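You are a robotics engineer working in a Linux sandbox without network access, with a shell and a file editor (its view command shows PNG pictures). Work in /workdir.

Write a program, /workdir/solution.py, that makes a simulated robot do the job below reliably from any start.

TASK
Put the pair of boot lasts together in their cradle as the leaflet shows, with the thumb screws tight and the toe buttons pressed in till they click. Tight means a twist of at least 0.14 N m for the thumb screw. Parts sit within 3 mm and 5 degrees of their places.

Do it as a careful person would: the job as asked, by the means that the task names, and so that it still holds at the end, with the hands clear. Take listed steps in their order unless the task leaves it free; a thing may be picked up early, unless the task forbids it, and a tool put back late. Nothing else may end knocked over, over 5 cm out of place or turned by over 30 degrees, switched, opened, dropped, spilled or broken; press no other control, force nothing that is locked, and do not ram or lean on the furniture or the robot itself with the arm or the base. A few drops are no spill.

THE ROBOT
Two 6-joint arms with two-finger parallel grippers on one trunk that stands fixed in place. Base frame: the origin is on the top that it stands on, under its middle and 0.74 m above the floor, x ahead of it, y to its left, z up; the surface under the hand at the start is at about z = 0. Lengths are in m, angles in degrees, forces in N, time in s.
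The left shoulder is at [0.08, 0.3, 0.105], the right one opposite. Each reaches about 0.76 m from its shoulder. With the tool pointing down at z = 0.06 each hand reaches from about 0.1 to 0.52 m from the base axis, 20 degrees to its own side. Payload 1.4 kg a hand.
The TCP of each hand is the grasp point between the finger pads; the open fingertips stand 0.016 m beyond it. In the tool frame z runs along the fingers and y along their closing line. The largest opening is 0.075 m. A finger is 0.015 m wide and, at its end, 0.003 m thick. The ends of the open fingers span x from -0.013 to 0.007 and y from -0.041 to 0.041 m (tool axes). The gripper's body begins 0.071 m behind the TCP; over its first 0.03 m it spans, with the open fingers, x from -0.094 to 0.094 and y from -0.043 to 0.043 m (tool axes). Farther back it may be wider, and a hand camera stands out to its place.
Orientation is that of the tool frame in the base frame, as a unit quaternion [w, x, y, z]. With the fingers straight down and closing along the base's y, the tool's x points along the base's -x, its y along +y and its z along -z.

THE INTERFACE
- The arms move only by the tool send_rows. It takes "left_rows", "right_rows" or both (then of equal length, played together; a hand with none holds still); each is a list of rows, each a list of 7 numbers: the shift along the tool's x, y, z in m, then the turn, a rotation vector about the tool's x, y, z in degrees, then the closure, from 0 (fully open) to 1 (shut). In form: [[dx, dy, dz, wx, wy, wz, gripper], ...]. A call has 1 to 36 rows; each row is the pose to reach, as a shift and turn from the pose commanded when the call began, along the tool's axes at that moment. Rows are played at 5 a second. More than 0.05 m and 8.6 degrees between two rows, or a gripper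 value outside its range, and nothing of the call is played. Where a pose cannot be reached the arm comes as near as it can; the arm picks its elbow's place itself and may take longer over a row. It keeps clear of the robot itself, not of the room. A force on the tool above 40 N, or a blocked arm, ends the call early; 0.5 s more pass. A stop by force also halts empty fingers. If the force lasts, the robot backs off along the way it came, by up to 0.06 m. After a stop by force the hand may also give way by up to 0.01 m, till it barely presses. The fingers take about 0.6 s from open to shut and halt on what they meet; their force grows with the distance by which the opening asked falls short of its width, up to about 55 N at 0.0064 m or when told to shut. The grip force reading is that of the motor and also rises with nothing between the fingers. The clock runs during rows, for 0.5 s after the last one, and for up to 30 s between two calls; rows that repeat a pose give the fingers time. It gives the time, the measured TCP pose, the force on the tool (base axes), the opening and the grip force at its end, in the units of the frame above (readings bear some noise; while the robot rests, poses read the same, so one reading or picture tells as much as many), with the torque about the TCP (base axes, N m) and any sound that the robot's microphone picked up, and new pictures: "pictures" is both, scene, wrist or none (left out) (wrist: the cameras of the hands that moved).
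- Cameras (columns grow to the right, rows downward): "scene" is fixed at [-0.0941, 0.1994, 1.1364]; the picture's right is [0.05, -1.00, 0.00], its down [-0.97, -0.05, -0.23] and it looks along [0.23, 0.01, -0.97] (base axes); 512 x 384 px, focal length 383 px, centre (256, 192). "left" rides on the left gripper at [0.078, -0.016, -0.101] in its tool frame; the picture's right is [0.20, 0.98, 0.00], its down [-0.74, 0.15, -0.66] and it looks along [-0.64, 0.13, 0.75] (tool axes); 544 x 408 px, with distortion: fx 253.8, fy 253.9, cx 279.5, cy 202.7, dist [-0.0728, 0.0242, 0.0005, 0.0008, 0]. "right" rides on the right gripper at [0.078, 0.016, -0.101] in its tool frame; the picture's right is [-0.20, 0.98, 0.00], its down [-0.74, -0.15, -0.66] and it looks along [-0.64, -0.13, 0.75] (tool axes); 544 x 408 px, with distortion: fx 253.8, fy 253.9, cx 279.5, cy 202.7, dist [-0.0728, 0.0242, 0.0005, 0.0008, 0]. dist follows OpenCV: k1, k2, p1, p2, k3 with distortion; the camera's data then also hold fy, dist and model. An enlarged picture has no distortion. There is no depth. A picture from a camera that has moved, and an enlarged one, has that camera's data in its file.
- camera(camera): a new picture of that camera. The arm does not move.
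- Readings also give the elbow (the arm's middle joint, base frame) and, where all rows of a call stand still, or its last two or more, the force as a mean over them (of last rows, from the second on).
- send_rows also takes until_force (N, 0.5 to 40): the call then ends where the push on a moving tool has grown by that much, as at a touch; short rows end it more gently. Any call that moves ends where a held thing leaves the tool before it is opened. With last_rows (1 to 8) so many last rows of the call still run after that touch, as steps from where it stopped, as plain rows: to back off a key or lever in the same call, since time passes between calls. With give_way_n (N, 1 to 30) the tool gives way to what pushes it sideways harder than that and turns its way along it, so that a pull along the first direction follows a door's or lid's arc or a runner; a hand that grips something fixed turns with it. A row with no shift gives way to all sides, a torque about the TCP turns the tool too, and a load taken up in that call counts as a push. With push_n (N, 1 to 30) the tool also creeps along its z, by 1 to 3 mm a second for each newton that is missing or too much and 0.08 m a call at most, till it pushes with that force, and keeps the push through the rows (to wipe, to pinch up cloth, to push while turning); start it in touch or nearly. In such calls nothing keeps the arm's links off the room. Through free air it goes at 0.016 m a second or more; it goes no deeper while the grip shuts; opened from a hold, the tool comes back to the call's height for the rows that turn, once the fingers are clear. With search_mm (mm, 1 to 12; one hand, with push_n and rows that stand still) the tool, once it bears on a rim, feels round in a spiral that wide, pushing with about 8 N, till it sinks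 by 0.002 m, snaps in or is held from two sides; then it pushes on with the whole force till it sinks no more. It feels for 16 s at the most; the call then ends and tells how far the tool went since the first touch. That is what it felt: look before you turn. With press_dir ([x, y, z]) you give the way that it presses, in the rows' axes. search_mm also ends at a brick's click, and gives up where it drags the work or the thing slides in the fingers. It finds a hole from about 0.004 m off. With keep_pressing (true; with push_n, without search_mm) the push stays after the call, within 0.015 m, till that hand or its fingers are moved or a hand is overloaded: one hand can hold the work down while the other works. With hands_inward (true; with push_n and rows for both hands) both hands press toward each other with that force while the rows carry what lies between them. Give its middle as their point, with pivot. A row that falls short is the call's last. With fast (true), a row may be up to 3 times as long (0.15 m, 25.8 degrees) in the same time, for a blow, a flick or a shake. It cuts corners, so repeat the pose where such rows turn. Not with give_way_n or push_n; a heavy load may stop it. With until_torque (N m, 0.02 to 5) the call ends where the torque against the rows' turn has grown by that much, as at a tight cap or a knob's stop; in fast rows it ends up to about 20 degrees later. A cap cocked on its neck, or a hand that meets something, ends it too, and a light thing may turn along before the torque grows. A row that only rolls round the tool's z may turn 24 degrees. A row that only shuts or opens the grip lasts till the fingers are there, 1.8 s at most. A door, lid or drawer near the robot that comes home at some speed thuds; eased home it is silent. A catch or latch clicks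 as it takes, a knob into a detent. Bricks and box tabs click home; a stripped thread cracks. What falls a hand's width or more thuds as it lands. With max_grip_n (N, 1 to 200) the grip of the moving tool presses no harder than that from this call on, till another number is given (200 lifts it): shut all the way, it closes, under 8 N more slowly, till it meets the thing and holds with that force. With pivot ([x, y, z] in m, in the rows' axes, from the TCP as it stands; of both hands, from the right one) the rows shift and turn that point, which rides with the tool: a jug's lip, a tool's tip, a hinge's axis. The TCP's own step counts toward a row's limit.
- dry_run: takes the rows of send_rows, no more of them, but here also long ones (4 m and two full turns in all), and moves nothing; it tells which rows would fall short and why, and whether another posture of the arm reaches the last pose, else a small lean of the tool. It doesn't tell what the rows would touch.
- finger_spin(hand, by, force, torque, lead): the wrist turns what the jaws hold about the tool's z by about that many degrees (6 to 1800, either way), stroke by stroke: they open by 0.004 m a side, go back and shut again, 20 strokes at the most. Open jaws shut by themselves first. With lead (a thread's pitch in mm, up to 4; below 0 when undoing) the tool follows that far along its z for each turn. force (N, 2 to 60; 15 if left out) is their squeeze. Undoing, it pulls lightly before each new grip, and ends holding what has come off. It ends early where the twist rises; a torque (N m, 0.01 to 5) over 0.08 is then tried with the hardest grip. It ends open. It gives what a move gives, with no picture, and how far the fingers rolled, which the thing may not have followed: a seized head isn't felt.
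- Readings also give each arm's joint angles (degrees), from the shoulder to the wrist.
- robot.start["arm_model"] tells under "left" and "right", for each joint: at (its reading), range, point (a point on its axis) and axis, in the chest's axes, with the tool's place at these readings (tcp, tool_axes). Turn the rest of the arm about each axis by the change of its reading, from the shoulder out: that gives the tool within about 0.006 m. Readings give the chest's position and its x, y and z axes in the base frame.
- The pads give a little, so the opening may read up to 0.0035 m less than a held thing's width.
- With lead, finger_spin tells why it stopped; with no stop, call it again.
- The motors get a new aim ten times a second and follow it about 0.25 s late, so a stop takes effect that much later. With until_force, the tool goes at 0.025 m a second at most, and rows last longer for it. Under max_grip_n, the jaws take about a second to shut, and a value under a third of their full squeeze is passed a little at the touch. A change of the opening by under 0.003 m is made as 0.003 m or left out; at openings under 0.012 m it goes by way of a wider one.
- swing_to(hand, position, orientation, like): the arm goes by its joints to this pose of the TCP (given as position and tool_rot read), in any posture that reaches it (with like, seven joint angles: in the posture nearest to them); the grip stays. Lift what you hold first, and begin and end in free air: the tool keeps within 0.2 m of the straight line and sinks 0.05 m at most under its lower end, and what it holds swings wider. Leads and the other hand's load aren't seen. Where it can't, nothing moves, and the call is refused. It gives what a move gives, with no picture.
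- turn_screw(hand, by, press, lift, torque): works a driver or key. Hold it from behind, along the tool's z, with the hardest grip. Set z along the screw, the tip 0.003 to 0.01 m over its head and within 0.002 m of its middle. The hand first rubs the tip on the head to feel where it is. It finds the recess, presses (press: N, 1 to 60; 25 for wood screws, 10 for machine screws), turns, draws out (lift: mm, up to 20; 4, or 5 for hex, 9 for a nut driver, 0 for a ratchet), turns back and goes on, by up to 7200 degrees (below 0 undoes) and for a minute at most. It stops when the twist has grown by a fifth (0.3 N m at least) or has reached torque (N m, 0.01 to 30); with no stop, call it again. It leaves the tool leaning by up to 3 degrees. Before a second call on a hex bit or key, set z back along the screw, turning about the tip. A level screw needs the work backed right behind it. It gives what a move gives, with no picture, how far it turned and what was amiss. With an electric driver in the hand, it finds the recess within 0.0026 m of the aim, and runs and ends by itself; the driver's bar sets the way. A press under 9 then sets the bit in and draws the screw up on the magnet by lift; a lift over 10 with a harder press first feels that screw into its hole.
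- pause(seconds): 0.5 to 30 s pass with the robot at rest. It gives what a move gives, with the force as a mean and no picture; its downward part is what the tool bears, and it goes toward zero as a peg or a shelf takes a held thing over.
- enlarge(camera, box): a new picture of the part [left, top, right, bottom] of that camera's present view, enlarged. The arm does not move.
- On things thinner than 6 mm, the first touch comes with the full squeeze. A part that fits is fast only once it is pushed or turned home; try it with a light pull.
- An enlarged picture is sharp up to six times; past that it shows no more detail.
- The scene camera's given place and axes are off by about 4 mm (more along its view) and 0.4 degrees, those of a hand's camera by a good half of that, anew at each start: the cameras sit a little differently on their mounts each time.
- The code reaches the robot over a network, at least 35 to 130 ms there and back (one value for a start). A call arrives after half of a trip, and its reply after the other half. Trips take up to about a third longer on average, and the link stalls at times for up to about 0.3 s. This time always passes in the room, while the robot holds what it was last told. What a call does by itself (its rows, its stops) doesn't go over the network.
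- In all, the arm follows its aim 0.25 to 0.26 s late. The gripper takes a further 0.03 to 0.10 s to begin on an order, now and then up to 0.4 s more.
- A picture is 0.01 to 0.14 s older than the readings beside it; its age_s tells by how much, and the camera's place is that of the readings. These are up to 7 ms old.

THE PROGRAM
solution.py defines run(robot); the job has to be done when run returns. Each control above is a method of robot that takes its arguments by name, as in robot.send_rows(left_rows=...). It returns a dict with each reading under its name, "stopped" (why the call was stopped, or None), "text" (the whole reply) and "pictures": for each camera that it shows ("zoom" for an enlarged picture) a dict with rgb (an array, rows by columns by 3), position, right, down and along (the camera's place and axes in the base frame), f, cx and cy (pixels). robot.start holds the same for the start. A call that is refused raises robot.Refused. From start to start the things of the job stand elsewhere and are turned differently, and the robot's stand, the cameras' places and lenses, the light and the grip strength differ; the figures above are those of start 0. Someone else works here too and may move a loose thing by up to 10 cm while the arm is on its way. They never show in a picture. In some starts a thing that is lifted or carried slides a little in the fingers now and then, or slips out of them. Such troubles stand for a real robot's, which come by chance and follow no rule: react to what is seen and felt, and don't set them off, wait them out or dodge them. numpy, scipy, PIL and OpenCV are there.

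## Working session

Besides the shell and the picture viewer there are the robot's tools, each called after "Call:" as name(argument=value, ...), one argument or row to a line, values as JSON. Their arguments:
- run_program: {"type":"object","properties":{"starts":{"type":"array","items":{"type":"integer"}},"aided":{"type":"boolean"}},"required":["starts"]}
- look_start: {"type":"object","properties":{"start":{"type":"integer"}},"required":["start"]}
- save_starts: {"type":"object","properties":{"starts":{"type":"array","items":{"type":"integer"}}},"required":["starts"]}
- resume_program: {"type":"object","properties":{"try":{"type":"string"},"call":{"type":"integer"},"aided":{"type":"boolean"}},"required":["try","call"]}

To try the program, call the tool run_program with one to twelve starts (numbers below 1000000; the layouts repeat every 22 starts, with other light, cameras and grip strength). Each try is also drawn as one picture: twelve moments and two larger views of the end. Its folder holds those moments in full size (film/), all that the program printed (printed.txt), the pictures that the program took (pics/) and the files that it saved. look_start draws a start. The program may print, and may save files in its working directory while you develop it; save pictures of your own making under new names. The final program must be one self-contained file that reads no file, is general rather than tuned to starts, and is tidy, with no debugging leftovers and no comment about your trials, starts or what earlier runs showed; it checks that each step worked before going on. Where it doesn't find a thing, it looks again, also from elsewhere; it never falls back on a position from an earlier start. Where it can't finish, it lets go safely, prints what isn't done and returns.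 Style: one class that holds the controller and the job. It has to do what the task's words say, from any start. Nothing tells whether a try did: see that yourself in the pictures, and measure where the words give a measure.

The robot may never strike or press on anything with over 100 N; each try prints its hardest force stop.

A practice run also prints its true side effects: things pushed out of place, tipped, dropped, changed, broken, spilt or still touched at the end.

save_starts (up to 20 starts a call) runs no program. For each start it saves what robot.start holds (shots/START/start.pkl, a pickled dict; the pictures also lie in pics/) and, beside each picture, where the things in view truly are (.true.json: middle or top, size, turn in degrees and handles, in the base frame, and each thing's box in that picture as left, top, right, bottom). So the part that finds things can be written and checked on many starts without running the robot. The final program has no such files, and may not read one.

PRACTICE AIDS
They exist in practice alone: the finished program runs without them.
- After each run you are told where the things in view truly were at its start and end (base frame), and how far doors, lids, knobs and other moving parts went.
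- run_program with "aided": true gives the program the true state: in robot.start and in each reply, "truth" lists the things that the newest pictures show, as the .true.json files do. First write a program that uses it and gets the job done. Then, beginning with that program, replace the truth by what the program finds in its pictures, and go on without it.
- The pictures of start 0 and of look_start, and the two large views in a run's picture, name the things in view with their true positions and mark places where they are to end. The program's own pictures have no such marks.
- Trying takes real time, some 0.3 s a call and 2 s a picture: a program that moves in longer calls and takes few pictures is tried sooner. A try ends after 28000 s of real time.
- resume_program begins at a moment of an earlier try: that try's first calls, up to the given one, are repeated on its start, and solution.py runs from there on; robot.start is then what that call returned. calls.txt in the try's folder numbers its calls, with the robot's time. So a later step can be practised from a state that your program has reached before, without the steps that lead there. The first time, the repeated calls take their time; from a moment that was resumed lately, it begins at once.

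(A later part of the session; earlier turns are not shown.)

```bash
cd /workdir; cat src/a_kin.py src/b_shapes.py
```

```text
"""Assemble a pair of boot lasts in their cradle.

The hand cameras find the parts by fitting edge models to the pictures. The same fits feed a Kalman filter that
learns how the arms truly stand, so that every grasp and every fit is aimed by sight. Lengths are in metres and
joint angles in degrees, except in the tables of shapes, which are in millimetres. Poses are 4 x 4 matrices.
"""
import re
from types import SimpleNamespace as Record

import cv2
import numpy as np
from scipy.spatial import cKDTree
from scipy.spatial.transform import Rotation

MM = 1e-3
DEGREE = np.pi / 180

# ---------------------------------------------------------------------------------------------------- geometry

X, Y, Z = range(3)


def pose(rotation=np.eye(3), position=(0, 0, 0)):
    position = np.asarray(position, float)
    out = np.zeros(np.broadcast_shapes(rotation.shape[:-2], position.shape[:-1]) + (4, 4))
    out[..., :3, :3], out[..., :3, 3], out[..., 3, 3] = rotation, position, 1
    return out


def shift(x, y, z):
    return pose(position=np.stack(np.broadcast_arrays(x, y, z), -1))


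def turn(axis, degrees):
    angle = np.radians(np.asarray(degrees, float))
    i, j = (axis + 1) % 3, (axis + 2) % 3
    out = np.zeros(angle.shape + (4, 4))
    out[..., axis, axis] = out[..., 3, 3] = 1
    out[..., i, i] = out[..., j, j] = np.cos(angle)
    out[..., j, i], out[..., i, j] = np.sin(angle), -np.sin(angle)
    return out


def inverse(frame):
    back = np.swapaxes(frame[..., :3, :3], -1, -2)
    return pose(back, -(back @ frame[..., :3, 3:])[..., 0])


def apply(frame, points):
    """Points (n x 3) carried by one pose, or by each of a stack of poses."""
    return points @ np.swapaxes(frame[..., :3, :3], -1, -2) + frame[..., None, :3, 3]


def norm(vectors):
    return np.linalg.norm(vectors, axis=-1)


def unit(vectors):
    return vectors / (norm(vectors)[..., None] + 1e-15)


def rotation_vector(frame):
    return Rotation.from_matrix(frame[..., :3, :3]).as_rotvec()


def unwound(vectors):
    """A series of rotation vectors that starts near zero, made to run on smoothly past half a turn."""
    series = [np.zeros(3)]
    for vector in vectors:
        choices = vector + unit(vector) * 2 * np.pi * np.arange(-1, 2)[:, None]
        series.append(choices[norm(choices - series[-1]).argmin()])
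    return np.array(series[1:])


def from_twist(twist):
    return pose(Rotation.from_rotvec(twist[..., 3:]).as_matrix(), twist[..., :3])


def to_twist(frame):
    return np.concatenate([frame[..., :3, 3], rotation_vector(frame)], -1)


def twist_map(frame):
    """The matrix that takes a small twist given in a frame to the twist in that frame's parent."""
    out = np.kron(np.eye(2), frame[:3, :3])
    out[:3, 3:] = np.cross(frame[:3, 3], frame[:3, :3].T).T
    return out


def blend(start, end, shares):
    """Poses on the straight way from one pose to another."""
    return start @ from_twist(np.multiply.outer(shares, to_twist(inverse(start) @ end)))


def level(frame, height):
    """The upright pose at that height with the same place and heading."""
    return shift(*frame[:2, 3], height) @ turn(Z, np.degrees(np.arctan2(frame[1, 0], frame[0, 0])))


def spread(lengths, angles):
    """Covariance of a twist from its standard deviations in millimetres and degrees."""
    return np.diag(np.r_[np.broadcast_to(lengths, 3) * MM, np.broadcast_to(angles, 3) * DEGREE] ** 2)


def grid(*axes):
    return np.stack(np.meshgrid(*axes, indexing='ij'), -1).reshape(-1, len(axes))


def thin(points, cell):
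    """One point for each cube of the given size."""
    keys = np.round(points / cell).astype(np.int64) @ [1 << 40, 1 << 20, 1]
    return points[np.unique(keys, return_index=True)[1]]


# -------------------------------------------------------------------------------------------------- the robot

SIDES = {'left': 1, 'right': -1}
LOWEST = np.array([-148., -88, 2, -88, 2, -118])
HIGHEST = np.array([173., 118, 175, 88, 178, 118])
DOWN = np.diag([-1., 1, -1, 1])
WRIST_TO_TCP = np.array([0.044, 0, 0.1663])
FULL_OPENING = 0.075


def shoulder(side):
    return np.array([0.06, 0.3 * side, 0.105])


def links(side, q, foot=np.eye(4)):
    """Frames of the six links, each at its joint, and of the tool; q may be a stack of postures."""
    q = np.asarray(q, float)
    steps = (shift(*shoulder(side)) @ turn(Z, -side * q[..., 0]), shift(0.02, 0, 0) @ turn(Y, q[..., 1]),
             shift(0, 0, 0.264) @ turn(Y, q[..., 2] - 90), shift(0.245, 0, 0.06) @ turn(Y, q[..., 3] - 90),
             shift(0, 0, -0.074) @ turn(X, side * (q[..., 4] - 90)), turn(Z, side * q[..., 5]),
             DOWN @ shift(*WRIST_TO_TCP))
    frames = [foot @ steps[0]]
    for step in steps[1:]:
        frames.append(frames[-1] @ step)
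    return frames


def tool_pose(side, q, foot=np.eye(4)):
    return links(side, q, foot)[-1]


def joint_lines(side, frames):
    """A point on each joint's axis, and that axis."""
    axes = [sign * frame[..., :3, axis] for frame, axis, sign in zip(frames, (Z, Y, Y, Y, X, Z),
                                                                   (-side, 1, 1, 1, side, side))]
    return np.stack([frame[..., :3, 3] for frame in frames[:6]], -2), np.stack(axes, -2)


def weight_torques(side, q):
    """Rough torque of the arm's own weight about each joint, in N m."""
    frames = links(side, q)
    points, axes = joint_lines(side, frames)
    masses = np.array([0, 1.3, 1.0, 0.45, 0.4, 0.6])
    ends = np.concatenate([points[..., 1:, :], apply(frames[5], np.array([[0, 0, -0.14]]))], -2)
    beyond = np.triu(np.ones((6, 6))) * masses
    levers = beyond @ ((points + ends) / 2) - beyond.sum(1)[:, None] * points
    return np.sum(axes * np.cross(levers, [0, 0, -9.81]), -1)


def posture(side, tool):
    """Joint angles, elbow up, for a tool pose or a stack of them; NaN where the arm is too short."""
    wrist = tool[..., :3, 3] - tool[..., :3, :3] @ WRIST_TO_TCP - shoulder(side)
    yaw = np.degrees(np.arctan2(wrist[..., 1], wrist[..., 0]))
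    local = turn(Z, -yaw) @ tool @ DOWN
    roll = np.degrees(np.arcsin(np.clip(-local[..., 1, 2], -1, 1)))
    pitch = np.arctan2(local[..., 0, 2], local[..., 2, 2])
    spin = np.degrees(np.arctan2(local[..., 1, 0], local[..., 1, 1]))
    out = np.hypot(wrist[..., 0], wrist[..., 1]) - 0.02 + 0.074 * np.sin(pitch)
    up = wrist[..., 2] + 0.074 * np.cos(pitch)
    upper, lower, span = 0.264, np.hypot(0.245, 0.06), np.hypot(out, up)
    with np.errstate(invalid='ignore'):
        lean = np.arctan2(out, up) - np.arccos((upper ** 2 + span ** 2 - lower ** 2) / (2 * upper * span))
        bend = np.pi + np.arctan2(0.06, 0.245) - np.arccos((upper ** 2 + lower ** 2 - span ** 2) / (2 * upper * lower))
    return np.stack([-side * yaw, lean / DEGREE, bend / DEGREE, (pitch - lean - bend) / DEGREE + 180,
                     90 + side * roll, side * spin], -1)


def camera_mount(side):
    along = unit(np.array([-0.6433, 0.1333 * side, 0.7539]))
    right = np.array([0.2028 * side, 0.9792, 0])
    right = unit(right - along * (right @ along))
    return pose(np.c_[right, np.cross(along, right), along], [0.078, -0.0163 * side, -0.1005])


# ----------------------------------------------------------------------------------------------------- shapes

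# Cross-sections of the left last: distance from the heel, height, then the left and the right flank at LEVELS.
LEVELS = np.array([0, 0.07, 0.18, 0.32, 0.48, 0.64, 0.78, 0.9, 0.97, 1])
SECTIONS = np.array("""
      0.0 45.9    4.2   4.3   4.4   4.3   4.0   3.5   3.0   2.5   2.1   1.9
                 -4.2  -4.3  -4.3  -4.2  -3.8  -3.3  -2.8  -2.3  -2.0  -1.7
      3.8 77.4   12.8  13.4  13.8  13.6  12.5  10.8   9.1   7.5   6.5   5.9
                -12.6 -13.3 -13.7 -13.4 -12.3 -10.7  -9.0  -7.4  -6.4  -5.9
     15.0 98.0   23.1  24.4  25.0  24.5  22.9  20.1  17.1  14.3  12.3  11.1
                -23.0 -24.3 -25.0 -24.5 -22.8 -20.0 -17.0 -14.3 -12.3 -11.1
     35.0 98.0   28.5  30.4  31.2  30.6  28.4  25.0  21.1  17.7  15.3  13.8
                -28.3 -30.2 -31.0 -30.4 -28.2 -24.8 -21.0 -17.6 -15.2 -13.7
     60.6 98.0   29.3  31.2  32.1  31.4  29.2  25.7  21.8  18.2  15.8  14.2
                -28.4 -30.3 -31.0 -30.4 -28.1 -24.7 -21.1 -17.7 -15.4 -13.7
     88.2 98.0   30.3  32.4  33.3  32.8  30.3  26.7  22.5  19.0  16.5  14.7
                -27.4 -29.3 -30.1 -29.7 -27.5 -24.1 -20.4 -17.2 -14.9 -13.3
    103.3 98.0   32.6  34.3  35.4  34.9  32.4  28.3  24.1  20.2  17.5  15.7
                -27.1 -28.8 -30.1 -29.7 -27.5 -23.8 -20.1 -16.8 -14.6 -13.3
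    115.1 97.9   34.4  36.5  37.3  36.5  34.0  29.9  25.4  21.4  18.5  16.6
                -27.2 -29.3 -30.1 -29.6 -27.5 -24.2 -20.5 -17.2 -14.9 -13.3
    137.0 84.7   38.7  40.6  41.1  40.4  37.9  34.4  29.3  24.3  20.4  17.9
                -30.6 -32.5 -33.0 -32.4 -30.4 -27.6 -23.4 -19.3 -16.2 -14.2
    155.1 72.8   43.1  44.8  45.3  44.4  41.8  37.8  32.8  26.6  21.2  17.7
                -36.1 -37.6 -38.1 -37.4 -35.3 -31.9 -27.5 -22.0 -17.3 -14.4
    171.2 61.9   45.1  46.6  47.1  46.3  43.9  40.1  34.7  27.2  20.1  15.3
                -41.1 -42.6 -42.9 -42.2 -40.0 -36.5 -31.7 -24.7 -18.2 -13.8
    190.6 49.3   44.1  45.5  45.9  45.3  43.1  39.8  34.4  26.6  18.8  14.0
                -45.4 -46.7 -47.0 -46.3 -44.0 -40.3 -34.9 -27.5 -20.0 -15.6
    215.5 39.2   40.3  41.5  41.9  41.3  39.5  36.4  31.8  24.9  17.9  13.8
                -44.1 -45.5 -45.9 -45.2 -43.1 -39.7 -34.7 -27.5 -20.2 -15.8
    240.2 33.3   31.7  32.7  33.0  32.6  31.1  28.7  25.2  19.8  14.4  11.2
                -38.6 -39.6 -40.0 -39.4 -37.6 -34.6 -30.5 -24.4 -18.3 -14.5
    257.3 28.7   20.8  21.6  21.8  21.6  20.6  18.8  16.4  12.5   8.5   6.2
                -28.9 -29.6 -29.7 -29.3 -28.0 -25.7 -22.5 -17.8 -13.2 -10.3
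    267.1 22.0   10.8  11.1  11.3  11.2  10.6   9.7   8.4   6.4   4.3   3.2
                -16.9 -17.2 -17.2 -16.9 -16.0 -14.5 -12.7  -9.9  -7.2  -5.5
    270.3 16.3    3.5   3.4   3.3   3.1   2.9   2.6   2.1   1.6   1.1   0.9
                 -5.5  -5.3  -4.9  -4.5  -4.0  -3.3  -2.4  -1.3  -0.4   0.2
""".split(), float).reshape(-1, 22)
DECK, CROWN, WALL, SLOT, JOINT, STEP = 50, 98, 88.2, 115, 137, 171.2
BORE, SCREW_HOLE, DOWEL, SOCKET, SOCKET_FLOOR = 37, 101, (153.3, 1.9), 220.3, 34.3

# Where each part's origin lies in the finished last.
ORIGINS = {'fore': (192, 0, 0), 'heel': (66, 0, 0), 'instep': (126, 0, DECK), 'screw': (SCREW_HOLE, 0, CROWN + 6),
           'thimble': (BORE, 0, CROWN + 4), 'button': (SOCKET, 0, SOCKET_FLOOR + 6)}
BLOCKS = ('fore', 'heel', 'instep')

# The cradle: half its length and width, its heights, one pocket's outline and where a last's heel lies in it.
PLATE, PLATE_TOP, POCKET_FLOOR = np.array([148, 120]), 12, 5
POCKET = np.array([
    (-135.3, 52), (-131.5, 39.5), (-122, 27), (-104.5, 17), (-80, 11.3), (-55, 10), (-35, 14.3), (-20, 18.7),
    (-2, 23.7), (20, 26.7), (48, 26.7), (75, 26), (100, 25.7), (120.5, 31.7), (132, 43), (136, 52.5), (136, 63),
    (132, 72.5), (120.5, 83.5), (100, 89.5), (75, 90.5), (48, 91.7), (20, 95.7), (-2, 99.5), (-20, 103.3),
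    (-35, 105.3), (-55, 104.3), (-80, 100.3), (-104.5, 91.5), (-122, 80), (-131.5, 70), (-135.3, 62)])
HEEL_IN_CRADLE = (135.3, 58)

# Turned parts: radius and height from the tip up, with the origin in the middle of the head.
PROFILES = {'screw': [(2.2, -59), (2.9, -58), (2.9, -6), (10.2, -6), (11, -5.2), (11, 5), (10, 6)],
            'thimble': [(6, -38), (7, -37), (7, -4), (10.5, -4), (10.5, 3.3), (9.8, 4)],
            'button': [(2.8, -13), (3.8, -12), (3.8, -6), (7, -6), (7, 4), (5, 6)]}
THIMBLE_BORE = 5.2


def circle(x, y, z, radius, corners=20):
    angles = np.arange(corners) * 2 * np.pi / corners
    return np.c_[x + radius * np.cos(angles), y + radius * np.sin(angles), np.broadcast_to(z, corners)]


def rectangle(x0, x1, y0, y1, z):
    return np.array([(x0, y0, z), (x1, y0, z), (x1, y1, z), (x0, y1, z)], float)


def closed(line):
    return np.r_[line, line[:1]]


def flank(along, side, low=0.0, high=CROWN):
    row = np.array([np.interp(along, SECTIONS[:, 0], column) for column in SECTIONS.T])
    heights = low + LEVELS * (min(high, row[1]) - low)
    widths = np.interp(heights, LEVELS * row[1], row[2:12] if side > 0 else row[12:])
    return np.c_[np.full(len(LEVELS), along), widths, heights]


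def loft(stations, low=0.0, high=CROWN):
    return np.array([np.r_[flank(along, 1, low, high), flank(along, -1, low, high)[::-1]] for along in stations])


def ridges(rings, columns=(0, 9, 10, 19)):
    return [rings[:, column] for column in columns]


def heel_model():
    back, front = loft(SECTIONS[:6, 0]), loft([WALL, SLOT], high=DECK)
    skins = [back, front]
    lines = ridges(back, (0, 19)) + ridges(back[2:], (9, 10)) + ridges(front) + [
        back[2, 9:11], back[0, [0, 19]], closed(loft([WALL], DECK)[0]), closed(circle(BORE, 0, CROWN, 7.4)),
        closed(circle(SCREW_HOLE, 0, DECK, 3.3, 12)), closed(rectangle(SLOT, SLOT, -13.5, 13.5, DECK)[1:3])]
    for side in (1, -1):
        outer = [flank(along, side, high=DECK) for along in (SLOT, JOINT)]
        cheek = np.array([np.r_[edge, edge[::-1] * [1, 0, 1] + [0, side * width, 0]]
                          for edge, width in zip(outer, (13.5, 7.95))])
        skins.append(cheek)
        lines += ridges(cheek) + [closed(cheek[1]), cheek[0, [10, 19]]]
    return skins, lines


def instep_model():
    body = loft([WALL + 0.1, *SECTIONS[6:10, 0], STEP - 0.5], low=DECK)
    return [body], ridges(body, (0, 19)) + ridges(body[:3], (9, 10)) + [
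        closed(body[0]), closed(body[-1]), closed(circle(SCREW_HOLE, 0, CROWN, 3.6, 12))]


def fore_model():
    deck, toe = loft([JOINT + 0.1, SECTIONS[9, 0], STEP], high=DECK), loft(SECTIONS[10:, 0])
    tenon = np.array([[(JOINT, neck, z), (end, wide, z), (end, -wide, z), (JOINT, -neck, z)] for z, end, neck, wide in
                      ((0, 115.1, 7.5, 13), (44.3, 115.1, 7.5, 13), (48.9, 116.9, 5.7, 10.8))])
    dowel = np.array([circle(*DOWEL, z, radius, 10) for z, radius in ((DECK, 3.2), (56.3, 3.2), (59.9, 2.2))])
    rim = circle(SOCKET, 0, 0, 11)
    rim[:, 2] = np.interp(rim[:, 0], SECTIONS[:, 0], SECTIONS[:, 1]) + 0.6
    return [deck, toe, tenon, dowel], ridges(deck) + ridges(toe, (0, 19)) + ridges(tenon, range(4)) + [
        closed(deck[0]), toe[-1, [0, 19]], closed(loft([STEP], DECK)[0]), tenon[0], tenon[2], closed(dowel[2]),
        closed(rim)]


def turned_model(kind):
    body = np.array([circle(0, 0, z, radius) for radius, z in PROFILES[kind]])
    rims = (0, 3, -1)
    bore = [closed(circle(0, 0, body[-1, 0, 2], THIMBLE_BORE))] if kind == 'thimble' else []
    return [body], [closed(body[i]) for i in rims] + bore


def triangles_of(rings):
    """Outward triangles of a closed skin over a stack of rings."""
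    after = np.roll(rings, -1, 1)
    faces = [np.stack([rings[:-1], after[:-1], after[1:]], -2), np.stack([rings[:-1], after[1:], rings[1:]], -2)]
    for cap in (rings[0, ::-1], rings[-1]):
        faces.append(np.stack([np.broadcast_to(cap[0], cap[2:].shape), cap[1:-1], cap[2:]], -2))
    faces = np.concatenate([face.reshape(-1, 3, 3) for face in faces])
    return faces if np.linalg.det(faces - rings.mean((0, 1))).sum() > 0 else faces[:, ::-1]


def normals_of(triangles):
    return unit(np.cross(triangles[:, 1] - triangles[:, 0], triangles[:, 2] - triangles[:, 0]))


def segments_of(lines):
    return np.concatenate([np.stack([line[:-1], line[1:]], 1) for line in lines])


def surface_points(triangles, cell):
    weights = grid(np.linspace(0, 1, 16), np.linspace(0, 1, 16))
    weights = np.c_[weights, 1 - weights.sum(1)][weights.sum(1) < 1.001]
    return thin((weights @ triangles).reshape(-1, 3), cell)


def solid(skins, lines):
    """A shape with its triangles, its sharp edges, and its smooth edges with the normals on either side."""
    smooth, between = [], []
    for rings in skins:
        count = (len(rings) - 1) * rings.shape[1]
        facing = normals_of(triangles_of(rings))
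        facing = unit(facing[:count] + facing[count:2 * count]).reshape(len(rings) - 1, -1, 3)
        smooth += [np.stack([rings[:-1], rings[1:]], -2), np.stack([rings[1:-1], np.roll(rings[1:-1], -1, 1)], -2)]
        between += [np.stack([facing, np.roll(facing, 1, 1)], -2), np.stack([facing[:-1], facing[1:]], -2)]
    triangles = np.concatenate([triangles_of(rings) for rings in skins])
    points = surface_points(triangles, 3.5 * MM)
    return Record(triangles=triangles, sharp=segments_of(lines), points=points, sparse=thin(points, 12 * MM),
                  smooth=np.concatenate([edges.reshape(-1, 2, 3) for edges in smooth]),
                  between=np.concatenate([pairs.reshape(-1, 2, 3) for pairs in between]))


def part_shape(kind, side=1):
    """The shape of a part; a block of the last has its origin in the middle of its sole and x toward the toe.

    Seams are those edges that no longer show once the instep block lies flush.
    """
    if kind in PROFILES:
        (skins, lines), origin = turned_model(kind), 0
    else:
        skins, lines = {'heel': heel_model, 'fore': fore_model, 'instep': instep_model}[kind]()
        origin = ORIGINS[kind]
    shape = solid(*([(piece - origin) * [MM, side * MM, MM] for piece in pieces] for pieces in (skins, lines)))
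    along, _, height = segments_of(lines).mean(1).T
    depth = np.min([along - WALL, STEP - along, height - DECK], 0)
    shape.seams = (np.abs(depth) < 0.6) & (kind in BLOCKS)
    return shape


def cradle_relief():
    """Heights of the cradle's half, millimetre by millimetre, with a border of table."""
    relief = np.full((PLATE[1] + 2, 2 * PLATE[0] + 3), PLATE_TOP, np.uint8)
    relief[-1] = relief[:, [0, -1]] = 0
    return cv2.fillPoly(relief, [np.int32(np.round(POCKET + [PLATE[0] + 1, 0]))], POCKET_FLOOR) * MM


RELIEF = cradle_relief()


def cradle_heights(places):
    """Height of the cradle or the table at places given in the cradle's frame."""
    rows, columns = np.abs(places[..., 1]) / MM + 0.5, places[..., 0] / MM + PLATE[0] + 1.5
    return RELIEF[np.minimum(rows.astype(int), len(RELIEF) - 1), columns.astype(int).clip(0, RELIEF.shape[1] - 1)]


def cradle_shape():
    (x, y), top = PLATE * MM, PLATE_TOP * MM
    slab = np.array([rectangle(-x, x, -y, y, z) for z in (0, POCKET_FLOOR * MM)])
    rims = [rectangle(-x, x, -y, y, top)]
    rims += [np.c_[POCKET[::-side] * [MM, side * MM], np.full(len(POCKET), top)] for side in (1, -1)]
    upper = segments_of([closed(rim) for rim in rims])
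    lower = upper.copy()
    lower[:4, :, 2], lower[4:, :, 2] = 0, POCKET_FLOOR * MM
    places = grid(np.linspace(-x, x, 75), np.linspace(-y, y, 61))
    points = np.c_[places, cradle_heights(places)]
    return Record(triangles=triangles_of(slab), upper=upper, lower=lower, points=points, sparse=thin(points, 0.02),
                  outward=unit(np.cross(upper[:, 1] - upper[:, 0], [0, 0, 1])))


def gripper_triangles(opening):
    """The fingers and the gripper's body in the tool frame, as far as they block the hand's camera."""
    half = opening / MM / 2
    finger = np.array([rectangle(back, front, half - 0.5, half + thickness, z) for z, back, front, thickness in (
        (17, -5, 8, 4), (-14, -40, 9, 14), (-45, -80, 10, 24), (-71, -92, 10, 29))])
    body = np.array([rectangle(-92, 18, -half - 38, half + 38, z) for z in (-70, -100)])
    return np.concatenate([triangles_of(rings * MM) for rings in (finger, finger * [1, -1, 1], body)])


def hand_spheres(side, opening):
    """Spheres (x, y, z, radius) in the tool frame that cover the hand and its camera."""
    half = opening / MM / 2
    rows = ((14, 2, (-2, 1.5, 5)), (9, 3, (4, -2, -8)), (2, 4, (3, -6, -15)), (-8, 6, (1, -12, -24)),
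            (-20, 8, (-1, -18, -36)), (-34, 11, (-4, -28, -52)), (-48, 10, (-80,)), (-58, 14, (-7, -40, -76)))
    fingers = [(x, sign * (half + radius), z, radius) for z, radius, xs in rows for x in xs for sign in (1, -1)]
    body = [(x, y, -86, 22) for x in (-12, -44, -74) for y in (-25, 25)]
    return np.array(fingers + body + [(-44, 0, -120, 37), (85, -16 * side, -108, 21), (40, -8 * side, -115, 14)]) * MM


def leeway(spheres):
    """The gap that the hand's spheres need: the farther from the fingertips, the less sure their place."""
    return 0.5 * MM + 0.035 * norm(spheres[:, :3] - [0, 0, 0.012])


# Spheres that stand for the blocks where they may hide something.
BULK = {'heel': np.array([(-30, 0, 30, 38), (-10, 0, 70, 36), (35, 0, 25, 38)]) * MM,
        'fore': np.array([(-25, 0, 18, 44), (25, 0, 8, 42)]) * MM, 'instep': np.array([(-8, 0, 14, 38)]) * MM}

# Spheres that cover the upper arm, the forearm and the wrist, by link.
ARM_SPHERES = {1: np.array([(0, 0, z, 44) for z in (140, 200, 264)]) * MM,
               2: np.array([(x, 0, 60, radius) for x, radius in ((45, 45), (115, 33), (180, 33), (245, 42))]) * MM,
               3: np.array([(0, 0, -74, 40), (52, 0, -65, 36)]) * MM}


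def sphere_points(spheres):
    directions = unit(grid(*[np.linspace(-1, 1, 6)] * 3))
    return thin((spheres[:, None, :3] + spheres[:, None, 3:] * directions).reshape(-1, 3), 8 * MM)


def stand_points():
    """The feet of the two arms and the camera post between them."""
    spheres = [(-0.27 * z, 0, z, 0.03) for z in np.arange(0.1, 0.7, 0.025)]
    spheres += [(0, 0, z, 0.047) for z in (0, 0.025, 0.05, 0.07)]
    spheres += [(0.06, 0.3 * side, z, 0.04) for side in (1, -1) for z in (0, 0.025, 0.05, 0.08, 0.105)]
    plates = [grid(np.linspace(0.024, 0.096, 13), side * np.linspace(0.2, 0.4, 34), [0.003]) for side in (1, -1)]
    return np.concatenate([sphere_points(np.array(spheres))] + plates)


def segment_distance(points, start, end):
    along = np.subtract(end, start)
    return norm(points - start - np.clip((points - start) @ along / (along @ along), 0, 1)[..., None] * along)


# The robot keeps a stouter hand than the true one off its own body; these spheres stand for it.
GUARDED = np.array([(1, -2, 4, 23), (-19, -2, -28, 32), (-18, 1, -74, 53), (-65, -1, -76, 53), (-44, 0, -163, 46),
                    (89, -20, -111, 25), (18, -4, -78, 25)]) * MM


def guard_gap(q):
    """Roughly how far either hand may still go toward its shoulder, its foot, the post or its upper arm."""
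    frames = links(1, q)
    centres = apply(frames[-1], GUARDED[:, :3])
    distances = [segment_distance(centres, (0.06, 0.3, 0), (0.06, 0.3, 0.103)) - 0.05,
                 norm((np.abs(centres - [0.059, 0.3, 0]) - [0.024, 0.096, 0.046]).clip(0)),
                 segment_distance(centres, (0.013, 0, 0), (-0.177, 0, 0.7)) - 0.013,
                 segment_distance(centres, (0, 0, 0), (0, 0, 0.047)) - 0.035,
                 segment_distance(apply(inverse(frames[1]), centres), (0, 0, 0), (0, 0, 0.264)) - 0.028]
    return (np.min(distances, 0) - GUARDED[:, 3]).min(-1)
```

```bash
cd /workdir; cat src/c_vision.py src/c_wgrasp.py
```

```text
# ----------------------------------------------------------------------------------------------------- vision

# The cells of the maps of the table, and the heights at which room is mapped and blocks are sought.
CELL = 8 * MM
CELLS = np.stack(np.meshgrid(np.arange(-0.12, 0.72, CELL), np.arange(-0.75, 0.9, CELL), 0, indexing='ij'), -1)[:, :, 0]
PLACES = CELLS[6:-10:3, ::3].reshape(-1, 3)
ROOM_LEVELS = np.array([2, 14, 26, 38, 50]) * MM
BLOCK_LEVELS = np.array([8, 28, 55, 82]) * MM


def layers(heights):
    return CELLS + np.multiply.outer(heights, [0, 0, 1])[:, None, None]


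def cells_under(points):
    cells = np.round((points[..., :2] - CELLS[0, 0, :2]) / CELL).clip(0, np.array(CELLS.shape[:2]) - 1)
    return tuple(np.moveaxis(cells.astype(int), -1, 0))


def footprint(points):
    """The cells under these points and next to them."""
    mask = np.zeros(CELLS.shape[:2], np.uint8)
    mask[cells_under(points)] = 1
    return cv2.dilate(mask, np.ones((3, 3))) > 0


def make_view(picture):
    """An undistorted picture with its edge features and its reported camera pose."""
    rgb = picture['rgb']
    centre = np.array([picture['cx'], picture['cy']]) - 0.5
    if 'dist' in picture:
        bent, straight = (np.array([[picture['f'], 0, centre[0]], [0, fy, centre[1]], [0, 0, 1]])
                          for fy in (picture['fy'], picture['f']))
        maps = cv2.initUndistortRectifyMap(bent, np.array(picture['dist'], float), None, straight,
                                           rgb.shape[1::-1], cv2.CV_32FC1)
        rgb = cv2.remap(rgb, *maps, cv2.INTER_CUBIC, borderMode=cv2.BORDER_REPLICATE)
    axes = Rotation.from_matrix(np.c_[picture['right'], picture['down'], picture['along']]).as_matrix()
    return Record(rgb=cv2.GaussianBlur(rgb, (0, 0), 0.7), focal=picture['f'], centre=centre, tints={},
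                  size=np.array(rgb.shape[1::-1]), reported=pose(axes, picture['position']))


def project(view, points):
    """Pixels of points in the camera's frame; those behind the camera fall far outside."""
    depth = points[..., 2:]
    return np.where(depth > 0.02, view.focal * points[..., :2] / np.maximum(depth, 0.02) + view.centre, -1e4)


def in_picture(view, pixels, border=3):
    return np.all((pixels >= border) & (pixels < view.size - 1 - border), -1)


def sample(image, pixels):
    """Image values at pixels (rows x columns x 2)."""
    return cv2.remap(image, pixels.astype(np.float32), None, cv2.INTER_LINEAR, borderMode=cv2.BORDER_REPLICATE)


def ramp(values, zero, one):
    return np.clip((values - zero) / (one - zero), 0, 1)


def shades(view):
    """Logarithms of red over green and of blue over green, which depend little on shadow, and of the brightness."""
    logs = np.log(view.rgb.astype(np.float32) + 8)
    return np.stack([logs[..., 0] - logs[..., 1], logs[..., 2] - logs[..., 1], logs[..., 1]], -1)


def tint(view, name):
    """How well each pixel fits a material's colour, from 0 to 255; colours are judged against the table's."""
    if name not in view.tints:
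        red, blue, light = np.moveaxis(shades(view) - np.float32(view.source.table), -1, 0)
        rules = {'table': lambda: ramp(np.hypot(red, 0.85 * blue), 0.06, 0.04) * ramp(light, -1.1, -0.9),
                 'green': lambda: ramp(red, -0.05, -0.15) * ramp(blue, -0.1, -0.3),
                 'brown': lambda: ramp(red, 0.05, 0.1) * ramp(red, 0.4, 0.3) * ramp(abs(blue + 0.08), 0.25, 0.17),
                 'red': lambda: ramp(red, 0.35, 0.5) * ramp(blue + 0.25 * red, -0.05, 0.1),
                 'blue': lambda: ramp(blue - red, 0.4, 0.6),
                 'brass': lambda: ramp(blue, -0.3, -0.55) * ramp(red, -0.02, 0.08) * ramp(red, 0.6, 0.45),
                 'pale': lambda: ramp(blue, -0.02, 0.04) * ramp(light, -0.5, -0.3),
                 'grey': lambda: ramp(blue - red, 0.06, 0.12) * ramp(np.hypot(red, blue), 0.4, 0.3) * ramp(light, -1.3, -1),
                 'work': lambda: np.maximum(tint(view, 'green'), tint(view, 'brown')) / 255,
                 'steel': lambda: np.ones_like(red),
                 'hollow': lambda: ramp(cv2.morphologyEx(light, cv2.MORPH_BLACKHAT, np.ones((27, 27))), 0.45, 0.75)}
        view.tints[name] = np.round(255 * rules[name]()).astype(np.uint8)
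    return view.tints[name]


def ground(view):
    """How well each pixel fits the table or the cradle."""
    return np.maximum(tint(view, 'table'), tint(view, 'brown'))


def silhouette(view, triangles):
    """The pixels that triangles in the camera's frame cover."""
    mask = np.zeros(view.size[::-1], np.uint8)
    for corners in np.round(project(view, triangles[triangles[..., 2].min(1) > 0.021])).astype(np.int32):
        cv2.fillConvexPoly(mask, corners, 255)
    return mask


def seen_at(view, image, points):
    """Values from 0 to 1 that an image of the view has at points of the room; 0 outside it."""
    pixels = project(view, apply(inverse(view.camera), points.reshape(-1, 3)))
    columns, rows = np.round(pixels).clip(0, view.size - 1).astype(int).T
    return (in_picture(view, pixels, 1) * image[rows, columns] / np.float32(255)).reshape(points.shape[:-1])


def at_height(view, pixel, height):
    """Where the ray through a pixel comes down to a height; far off if it doesn't."""
    ray = view.camera[:3, :3] @ np.r_[(pixel - view.centre) / view.focal, 1]
    return view.camera[:3, 3] + ray * (view.camera[2, 3] - height) / max(-ray[2], 0.01)


def best_matches(maps, weights, points, yaws):
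    """Match a template, given by points with x, y and the number of a map, to maps of the table.

    Yields the places where it matches, best first; for each a list of scores and poses over the yaws, best first.
    """
    scores, half = [], int(norm(points[:, :2]).max() / CELL) + 2
    for yaw in yaws:
        cells = np.round(points[:, :2] @ turn(Z, yaw)[:2, :2].T / CELL).astype(int) + half
        kernels = np.zeros((len(maps), 2 * half + 1, 2 * half + 1), np.float32)
        np.add.at(kernels, (points[:, 2].astype(int), *cells.T), weights)
        scores.append(sum(cv2.filter2D(layer, -1, kernel, borderType=cv2.BORDER_CONSTANT)
                          for layer, kernel in zip(maps, kernels) if kernel.any()))
    scores, cells = np.reshape(scores, (len(yaws), -1)), CELLS.reshape(-1, 3)
    for _ in range(4):
        distances = norm(cells - cells[scores.max(0).argmax()])
        near = np.flatnonzero(distances < 0.04)
        best = near[scores[:, near].argmax(1)]
        yield sorted([(row[i], shift(*cells[i]) @ turn(Z, yaw)) for row, i, yaw in zip(scores, best, yaws)],
                     key=lambda match: -match[0])
        scores[:, distances < 0.07] = -1


def block_template(shape):
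    """Points within a block at each of BLOCK_LEVELS, and points just outside it, with their weights."""
    points, weights, step = [], [], CELL / 2
    places = grid(*[np.arange(-0.1, 0.1, step)] * 2)
    for level, height in enumerate(BLOCK_LEVELS):
        solid_there = shape.points[shape.points[:, 2] > height, :2]
        distance = cKDTree(np.r_[solid_there, [[9, 9]]]).query(places)[0]
        below = cKDTree(shape.points[:, :2]).query(places)[0]
        inside, outside = distance < 2.5 * MM, (distance > 7 * MM) & (below < 0.015)
        points.append(np.c_[places, np.full(len(places), level)][inside | outside])
        weights.append(np.where(inside, 1, -0.5)[inside | outside])
    weights = np.concatenate(weights)
    return weights / weights.clip(0).sum(), np.concatenate(points)


def hidden(points, triangles, slack=1.2 * MM):
    """Which points the triangles hide; both are in the camera's frame."""
    normals = np.cross(triangles[:, 1] - triangles[:, 0], triangles[:, 2] - triangles[:, 0])
    offsets = np.sum(normals * triangles[:, 0], 1)
    facing = offsets < -1e-12
    triangles, normals, offsets = triangles[facing], normals[facing], offsets[facing]
    rays = unit(points).astype(np.float32)
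    within = np.ones((len(points), len(triangles)), bool)
    for corner in range(3):
        within &= rays @ unit(np.cross(triangles[:, corner], triangles[:, corner - 2])).T.astype(np.float32) < 1e-5
    ray, face = np.nonzero(within)
    distance = offsets[face] / np.minimum(np.sum(rays[ray] * normals[face], 1), -1e-20)
    out = np.zeros(len(points), bool)
    out[ray[distance < norm(points[ray]) - slack]] = True
    return out


def cradle_edges(shape, eye, focal):
    """The cradle's rims, and the feet of those walls that show wide enough."""
    to_eye = eye - shape.upper[:, 0]
    ahead = np.sum(shape.outward * to_eye, 1)
    width = focal * ahead * (shape.upper[:, 0, 2] - shape.lower[:, 0, 2]) / norm(to_eye) ** 2
    outer = np.arange(len(width)) < 4
    return np.r_[shape.upper[(width < 0) | (width > 3)], shape.lower[(width > 3) | (outer & (width >= 0))]]


def outline(view, thing, place, blockers):
    """Points on the edges that a thing shows at this place in the camera's frame, and the edges' directions."""
    if thing.kind == 'work':
        return np.moveaxis(thing.edges[in_picture(view, project(view, apply(place, thing.edges[:, 0])))], 1, 0)
    shape, eye = thing.shape, inverse(place)[:3, 3]
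    if thing.kind == 'cradle':
        edges = cradle_edges(shape, eye, view.focal)
        lift = np.zeros((len(edges), 3))
    else:
        facing = np.sum(shape.between * (eye - shape.smooth.mean(1))[:, None], -1) > 0
        rim = facing[:, 0] != facing[:, 1]
        sharp = shape.sharp[~(shape.seams & thing.cover.seated)]
        edges = np.r_[sharp, shape.smooth[rim]]
        lift = np.r_[np.zeros((len(sharp), 3)), shape.between[rim].sum(1) * 0.1 * MM]
    ends = apply(place, edges)
    lengths = np.minimum(view.focal * norm(np.cross(unit(ends[:, 0]), unit(ends[:, 1]))), 1000)
    total = np.cumsum(lengths)
    marks = np.arange(0.5, total[-1], np.clip(total[-1] / 700, 2, 7))
    edge = np.searchsorted(total, marks)
    directions = edges[edge, 1] - edges[edge, 0]
    points = edges[edge, 1] - directions * ((total[edge] - marks) / lengths[edge])[:, None]
    seen = apply(place, points + lift[edge])
    shown = in_picture(view, project(view, seen))
    shown[shown] = ~hidden(seen[shown], np.r_[apply(place, shape.triangles), blockers])
    return points[shown], unit(directions[shown])


def edge_geometry(view, place, points, directions):
    """Pixels of edge points, the edges' normals in the picture, and how a twist moves the edges along them."""
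    seen = apply(place, points)
    pixels = project(view, seen)
    normals = unit(project(view, seen + 1e-4 * directions @ place[:3, :3].T) - pixels)[:, ::-1] * [1, -1]
    slopes = view.focal / seen[:, 2:] * np.c_[normals, -np.sum(normals * seen[:, :2], 1) / seen[:, 2]]
    return pixels, normals, np.c_[slopes, np.cross(seen, slopes)]


def edge_strength(view, thing, points, pixels, normals, reach):
    """Contrast along each normal, and how far the thing's colour borders on it."""
    across = pixels[:, None] + np.arange(-reach - 2, reach + 3)[:, None] * normals[:, None]
    along = normals[:, None, ::-1] * [1, -1]
    red, green, blue = np.moveaxis(sum(sample(view.rgb, across + k * along) / 3.0 for k in (-1.3, 0, 1.3)), -1, 0)
    features = np.stack([(red + green + blue) / 3, 2 * (green - red), 1.2 * (green - blue)], -1)
    light = cv2.blur(features[..., 0], (9, 1))[:, 2:-2] + 15
    colour = sample(tint(view, thing.colour), across) / 255
    colour = np.maximum(colour[:, :-4], colour[:, 4:])
    if thing.kind == 'screw':
        colour[points[:, 2] < -6.5 * MM] = 1
    return norm(features[:, 3:-1] - features[:, 1:-3]) / light, 0.25 + 0.75 * colour


DRAWS = np.r_[np.zeros((1, 6)), np.random.default_rng(0).normal(size=(1200, 6))]
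FEWEST_EDGE_POINTS, GOOD_SHARE = 16, 0.6


def search_edges(view, thing, place, doubt, blockers):
    """The place within the doubt that puts most of the outline on edges, found from coarse to fine."""
    limit = np.inf
    for _ in range(5):
        points, directions = outline(view, thing, place, blockers)
        if len(points) < FEWEST_EDGE_POINTS:
            break
        step = 1 + len(points) // 220
        points, directions = points[::step], directions[::step]
        pixels, normals, motion = edge_geometry(view, place, points, directions)
        narrowed = np.linalg.inv(np.linalg.inv(doubt) + motion.T @ motion / len(points) / limit ** 2)
        twists = DRAWS @ np.linalg.cholesky((narrowed + narrowed.T) / 2).T
        offsets = motion @ twists.T
        scatter = offsets.std()
        if scatter < 1:
            break
        reach = int(min(3 * scatter + 3, 90))
        contrast, colour = edge_strength(view, thing, points, pixels, normals, reach)
        scores = (np.minimum(contrast / 0.2, 1) * colour).astype(np.float32)
        scores = cv2.dilate(scores, np.ones((1, 1 + 2 * int(scatter / 6)), np.uint8))
        scores = cv2.GaussianBlur(scores, (0, 1), max(0.7, scatter / 6))
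        scores -= scores.mean(1, keepdims=True)
        scores[:, [0, -1]] = 0
        columns = np.clip(np.round(offsets).astype(int) + reach, 0, 2 * reach)
        place = from_twist(twists[np.take_along_axis(scores, columns, 1).sum(0).argmax()]) @ place
        limit = scatter / 4.5
    return place


def fit_edges(view, thing, expected, doubt, blockers):
    """Fit a thing's outline to the picture, near the place expected in the camera's frame.

    Gives the place, what the edges tell about a twist of it (information and pull), and the share that matched.
    """
    place = search_edges(view, thing, expected, doubt, blockers)
    prior = np.linalg.inv(doubt)
    for widening in (2.5, 1.4, 1):
        points, directions = outline(view, thing, place, blockers)
        if len(points) < FEWEST_EDGE_POINTS:
            return None
        pixels, normals, motion = edge_geometry(view, place, points, directions)
        tolerance = max(0.8, 0.3 * MM * view.focal / np.median(apply(place, points)[:, 2]))
        reach = int(2 * tolerance * widening + 2)
        contrast, colour = edge_strength(view, thing, points, pixels, normals, reach)
        before, middle, after = contrast[:, :-2], contrast[:, 1:-1], contrast[:, 2:]
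        steps = np.arange(1 - reach, reach)
        worth = (middle >= before) * (middle > after) * ramp(middle, 0.02, 0.11) * colour[:, 1:-1]
        best = np.arange(len(points)), np.argmax(worth * middle ** 0.3 * np.exp(-2 * (steps / reach) ** 2), 1)
        fraction = np.clip((before - after)[best] / np.minimum(2 * (before - 2 * middle + after)[best], -1e-6), -1, 1)
        targets = pixels + (steps[best[1]] + fraction)[:, None] * normals
        for _ in range(4):
            pixels, _, motion = edge_geometry(view, place, points, directions)
            errors = np.sum((targets - pixels) * normals, 1)
            matched = worth[best] / (1 + (errors / (1.5 * tolerance * widening)) ** 2) ** 2
            weighted = motion.T * matched / (2.5 * tolerance ** 2)
            information, pull = weighted @ motion, weighted @ errors
            twist = np.linalg.solve(information + prior, pull + prior @ to_twist(expected @ inverse(place)))
            place, pull = from_twist(twist) @ place, pull - information @ twist
    return Record(place=place, information=information, pull=pull, share=matched.mean(), count=len(points),
                  points=points, matched=matched)


# ------------------------------------------------------------------------------------------ grasps and fits

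# For each kind of part, in millimetres. 'by' and 'toward' name a thing and a distance from the heel: these give the
# seat its place and its heading. 'approach' leads, in the seat's frame, to where the part is aimed, and 'stages'
# lead on to where it is let go; there it may stay 'slack' too high. 'depth' is how far it goes in, 'proud' how
# far it stands out till it is fastened and 'back' where the hand is clear of it.
HANDLING = {
    'fore': Record(by=('cradle', 220), toward=('cradle', 126), approach=((-1.5, 0, 45), (-1.5, 0, 11)),
                   stages=((-1.5, 0, 3), (1.5, 0, -2)), slack=2.5, depth=7, proud=0, back=55),
    'heel': Record(by=('fore', 126), toward=('cradle', 20), approach=((-2.5, 0, 78), (-2.5, 0, 54)),
                   stages=((-2.5, 0, 44), (1, 0, 42), (0.5, 0, 28), (0.3, 0, 11), (0, 0, -2)), slack=2.5, depth=49,
                   proud=0, back=75),
    'instep': Record(by=('fore', 153), toward=('heel', SCREW_HOLE), approach=((12, 0, 58), (6, 0, 17), (1, 0, 15)),
                     stages=((-1, 0, 13), (-0.5, 0, 5), (0, 0, -2)), slack=2.5, depth=10, proud=0, back=55),
    'screw': Record(by=('instep', SCREW_HOLE), toward=('instep', 0), approach=((0, 0, 80), (0, 0, 57)),
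                    stages=((0, 0, 47), (0, 0, 36), (0, 0, 24)), slack=2.5, depth=53, proud=5, back=45),
    'thimble': Record(by=('heel', BORE), toward=('heel', 0), approach=((0, 0, 60), (0, 0, 38)),
                      stages=((0, 0, 28), (0, 0, 19), (0, 0, 10)), slack=2.5, depth=34, proud=0, back=45),
    'button': Record(by=('fore', SOCKET), toward=('fore', 0), approach=((0, 0, 40), (0, 0, 13)),
                     stages=((0, 0, -1.5),), slack=4.5, depth=7, proud=0, back=45)}

# Ways to hold a part: its width between the fingers and their opening, in millimetres. For a turned part also the
# height on its axis where they close, and by how many degrees they are turned from across it to along it.
# Only the first way seats a part; the others fetch it from awkward places.
HOLDS = {'fore': ((26, 42), (26, 35)), 'heel': ((54, 75), (54, 68)), 'instep': ((54, 72), (54, 66)),
         'screw': ((22, 34, 0, 0), (22, 27.5, 0, 0), (6, 14, -16, 0), (6, 14, -28, 0)),
         'thimble': ((21, 33, 0, 0), (21, 26.5, 0, 0), (14, 24, -24, 0)),
         'button': ((14, 24, 2, 0), (14, 19.5, 0, 0), (19, 27, -3.5, 90), (19, 27, -3.5, -90))}
LIFT = 45

# Ways to leave a small part on the table: its tilt when let go, its tilt at rest, and how much that is disliked.
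LEAVINGS = {'screw': ((82, 82, 0), (122, 82, 4)), 'thimble': ((0, 0, 0), (84, 84, 3), (122, 84, 5)),
            'button': ((90, 90, 0), (0, 0, 3), (112, 90, 4))}

# Where the blocks are pinched (distance from the heel, height), and where on the pads a turned part is held
# (tool x and z); each with how much it is disliked.
PINCHES = {'fore': ((117, 19, 0), (117, 27, 0.6), (117, 34, 1.5)), 'heel': ((70, 48, 0), (70, 62, 0.7), (70, 78, 1.5)),
           'instep': ((112, 66, 0), (112, 71, 0.4), (112, 78, 1.2))}
PAD_SPOTS = ((0, 7, 0), (0, 10, 0.3), (1, 12, 0.8), (1.5, 14, 1.5), (4, 14, 3), (-1, 14, 3))


def block_grasps(part):
    """Across a block's flanks or its tenon, and as a last resort by its dowel."""
    def place(along, across, height):
        return shift(*np.subtract((along, across * part.side, height), ORIGINS[part.kind]) * MM)

    for along, height, dislike in PINCHES[part.kind]:
        middle = np.mean([flank(along, side, height - 8)[0, 1] for side in (1, -1)]) * (part.kind != 'fore')
        for heading, tilt, roll in grid((0, 180), np.arange(-60, 46, 7.5), [0] if part.kind == 'fore' else (0, -11, 11)):
            yield (place(along, middle, height) @ turn(Z, heading) @ turn(X, roll) @ DOWN @ turn(Y, tilt)
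                   @ shift(0, 0, -8 * MM), dislike + (tilt / 30) ** 2 + (roll / 7) ** 2)
    for heading, tilt in grid(np.arange(0, 360, 15), (-15, 0, 15)) if part.kind == 'fore' else []:
        yield place(*DOWEL, DECK + 5) @ turn(Z, heading) @ DOWN @ turn(Y, tilt) @ shift(-1.5 * MM, 0, -12.5 * MM), 6


def hold_of(part, width, opening, height=0, twist=0):
    """A way to hold a part, with the tool poses in its frame that keep the open hand clear, and their dislikes."""
    found = block_grasps(part) if part.kind in BLOCKS else [
        (shift(0, 0, height * MM) @ turn(X, twist) @ DOWN @ turn(Y, tilt) @ shift(-x * MM, 0, -z * MM), dislike)
        for tilt in np.arange(-180, 180, 7.5) for x, z, dislike in PAD_SPOTS]
    grasps, dislikes = map(np.array, zip(*found))
    spheres = hand_spheres(0, opening * MM)
    centres = apply(grasps[:, None] @ shift(0, 0, np.arange(0, -0.05, -0.01)), spheres[:, :3])
    gaps = cKDTree(part.shape.points).query(centres)[0] - spheres[:, 3]
    clear = (gaps - 0.06 * norm(spheres[:, :3] - [0, 0, 0.016]).clip(0, 0.05)).min((1, 2)) > 0
    return Record(width=width, opening=opening, back=HANDLING[part.kind].back, across=twist == 0,
                  grasps=grasps[clear], dislikes=dislikes[clear])


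def lying(part, tilt):
    """The pose in which a part touches the table with that tilt."""
    return shift(0, 0, -apply(turn(Y, tilt), part.shape.points)[:, 2].min()) @ turn(Y, tilt)


def spins_of(part, places, step):
    """For each place of a part the poses that it can't be told from, beginning with one whose y is level."""
    if part.kind in BLOCKS:
        return places[:, None]
    first = np.degrees(np.arctan2(places[:, 2, 1], places[:, 2, 0]))
    return places[:, None] @ turn(Z, first[:, None] + np.arange(0, 360, step))


def attitudes_of(part):
    """How a part may be turned as it goes into its seat, and how much each way is disliked; a button may lean."""
    spins, leans = grid([0] if part.kind in BLOCKS else np.arange(0, 360, 15),
                        (0, -7.5, 7.5) if part.kind == 'button' else [0]).T
    tip = shift(0, 0, part.shape.points[:, 2].min())
    return tip @ turn(Z, spins) @ turn(Y, leans) @ inverse(tip), np.abs(leans) / 6


def blindness(part, grasps):
    """How badly the hand's camera would show where a held screw's tip is, or the tenon under a held heel."""
    if part.kind == 'heel':
        tenon = apply(inverse(grasps @ camera_mount(part.side)), np.array([[85, 0, -10]]) * MM)[:, 0]
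        return np.maximum(ramp(np.abs(tenon[:, 1] / tenon[:, 2]), 0.7, 1.5), 1.5 * (grasps[:, 0, 0] < 0))
    sideways = np.degrees(np.arccos(unit(apply(grasps, camera_mount(1)[None, :3, 3])[:, 0])[:, 2]))
    return 4 * (part.kind == 'screw') * (ramp(sideways, 27, 12) + ramp(sideways, 65, 90))
```

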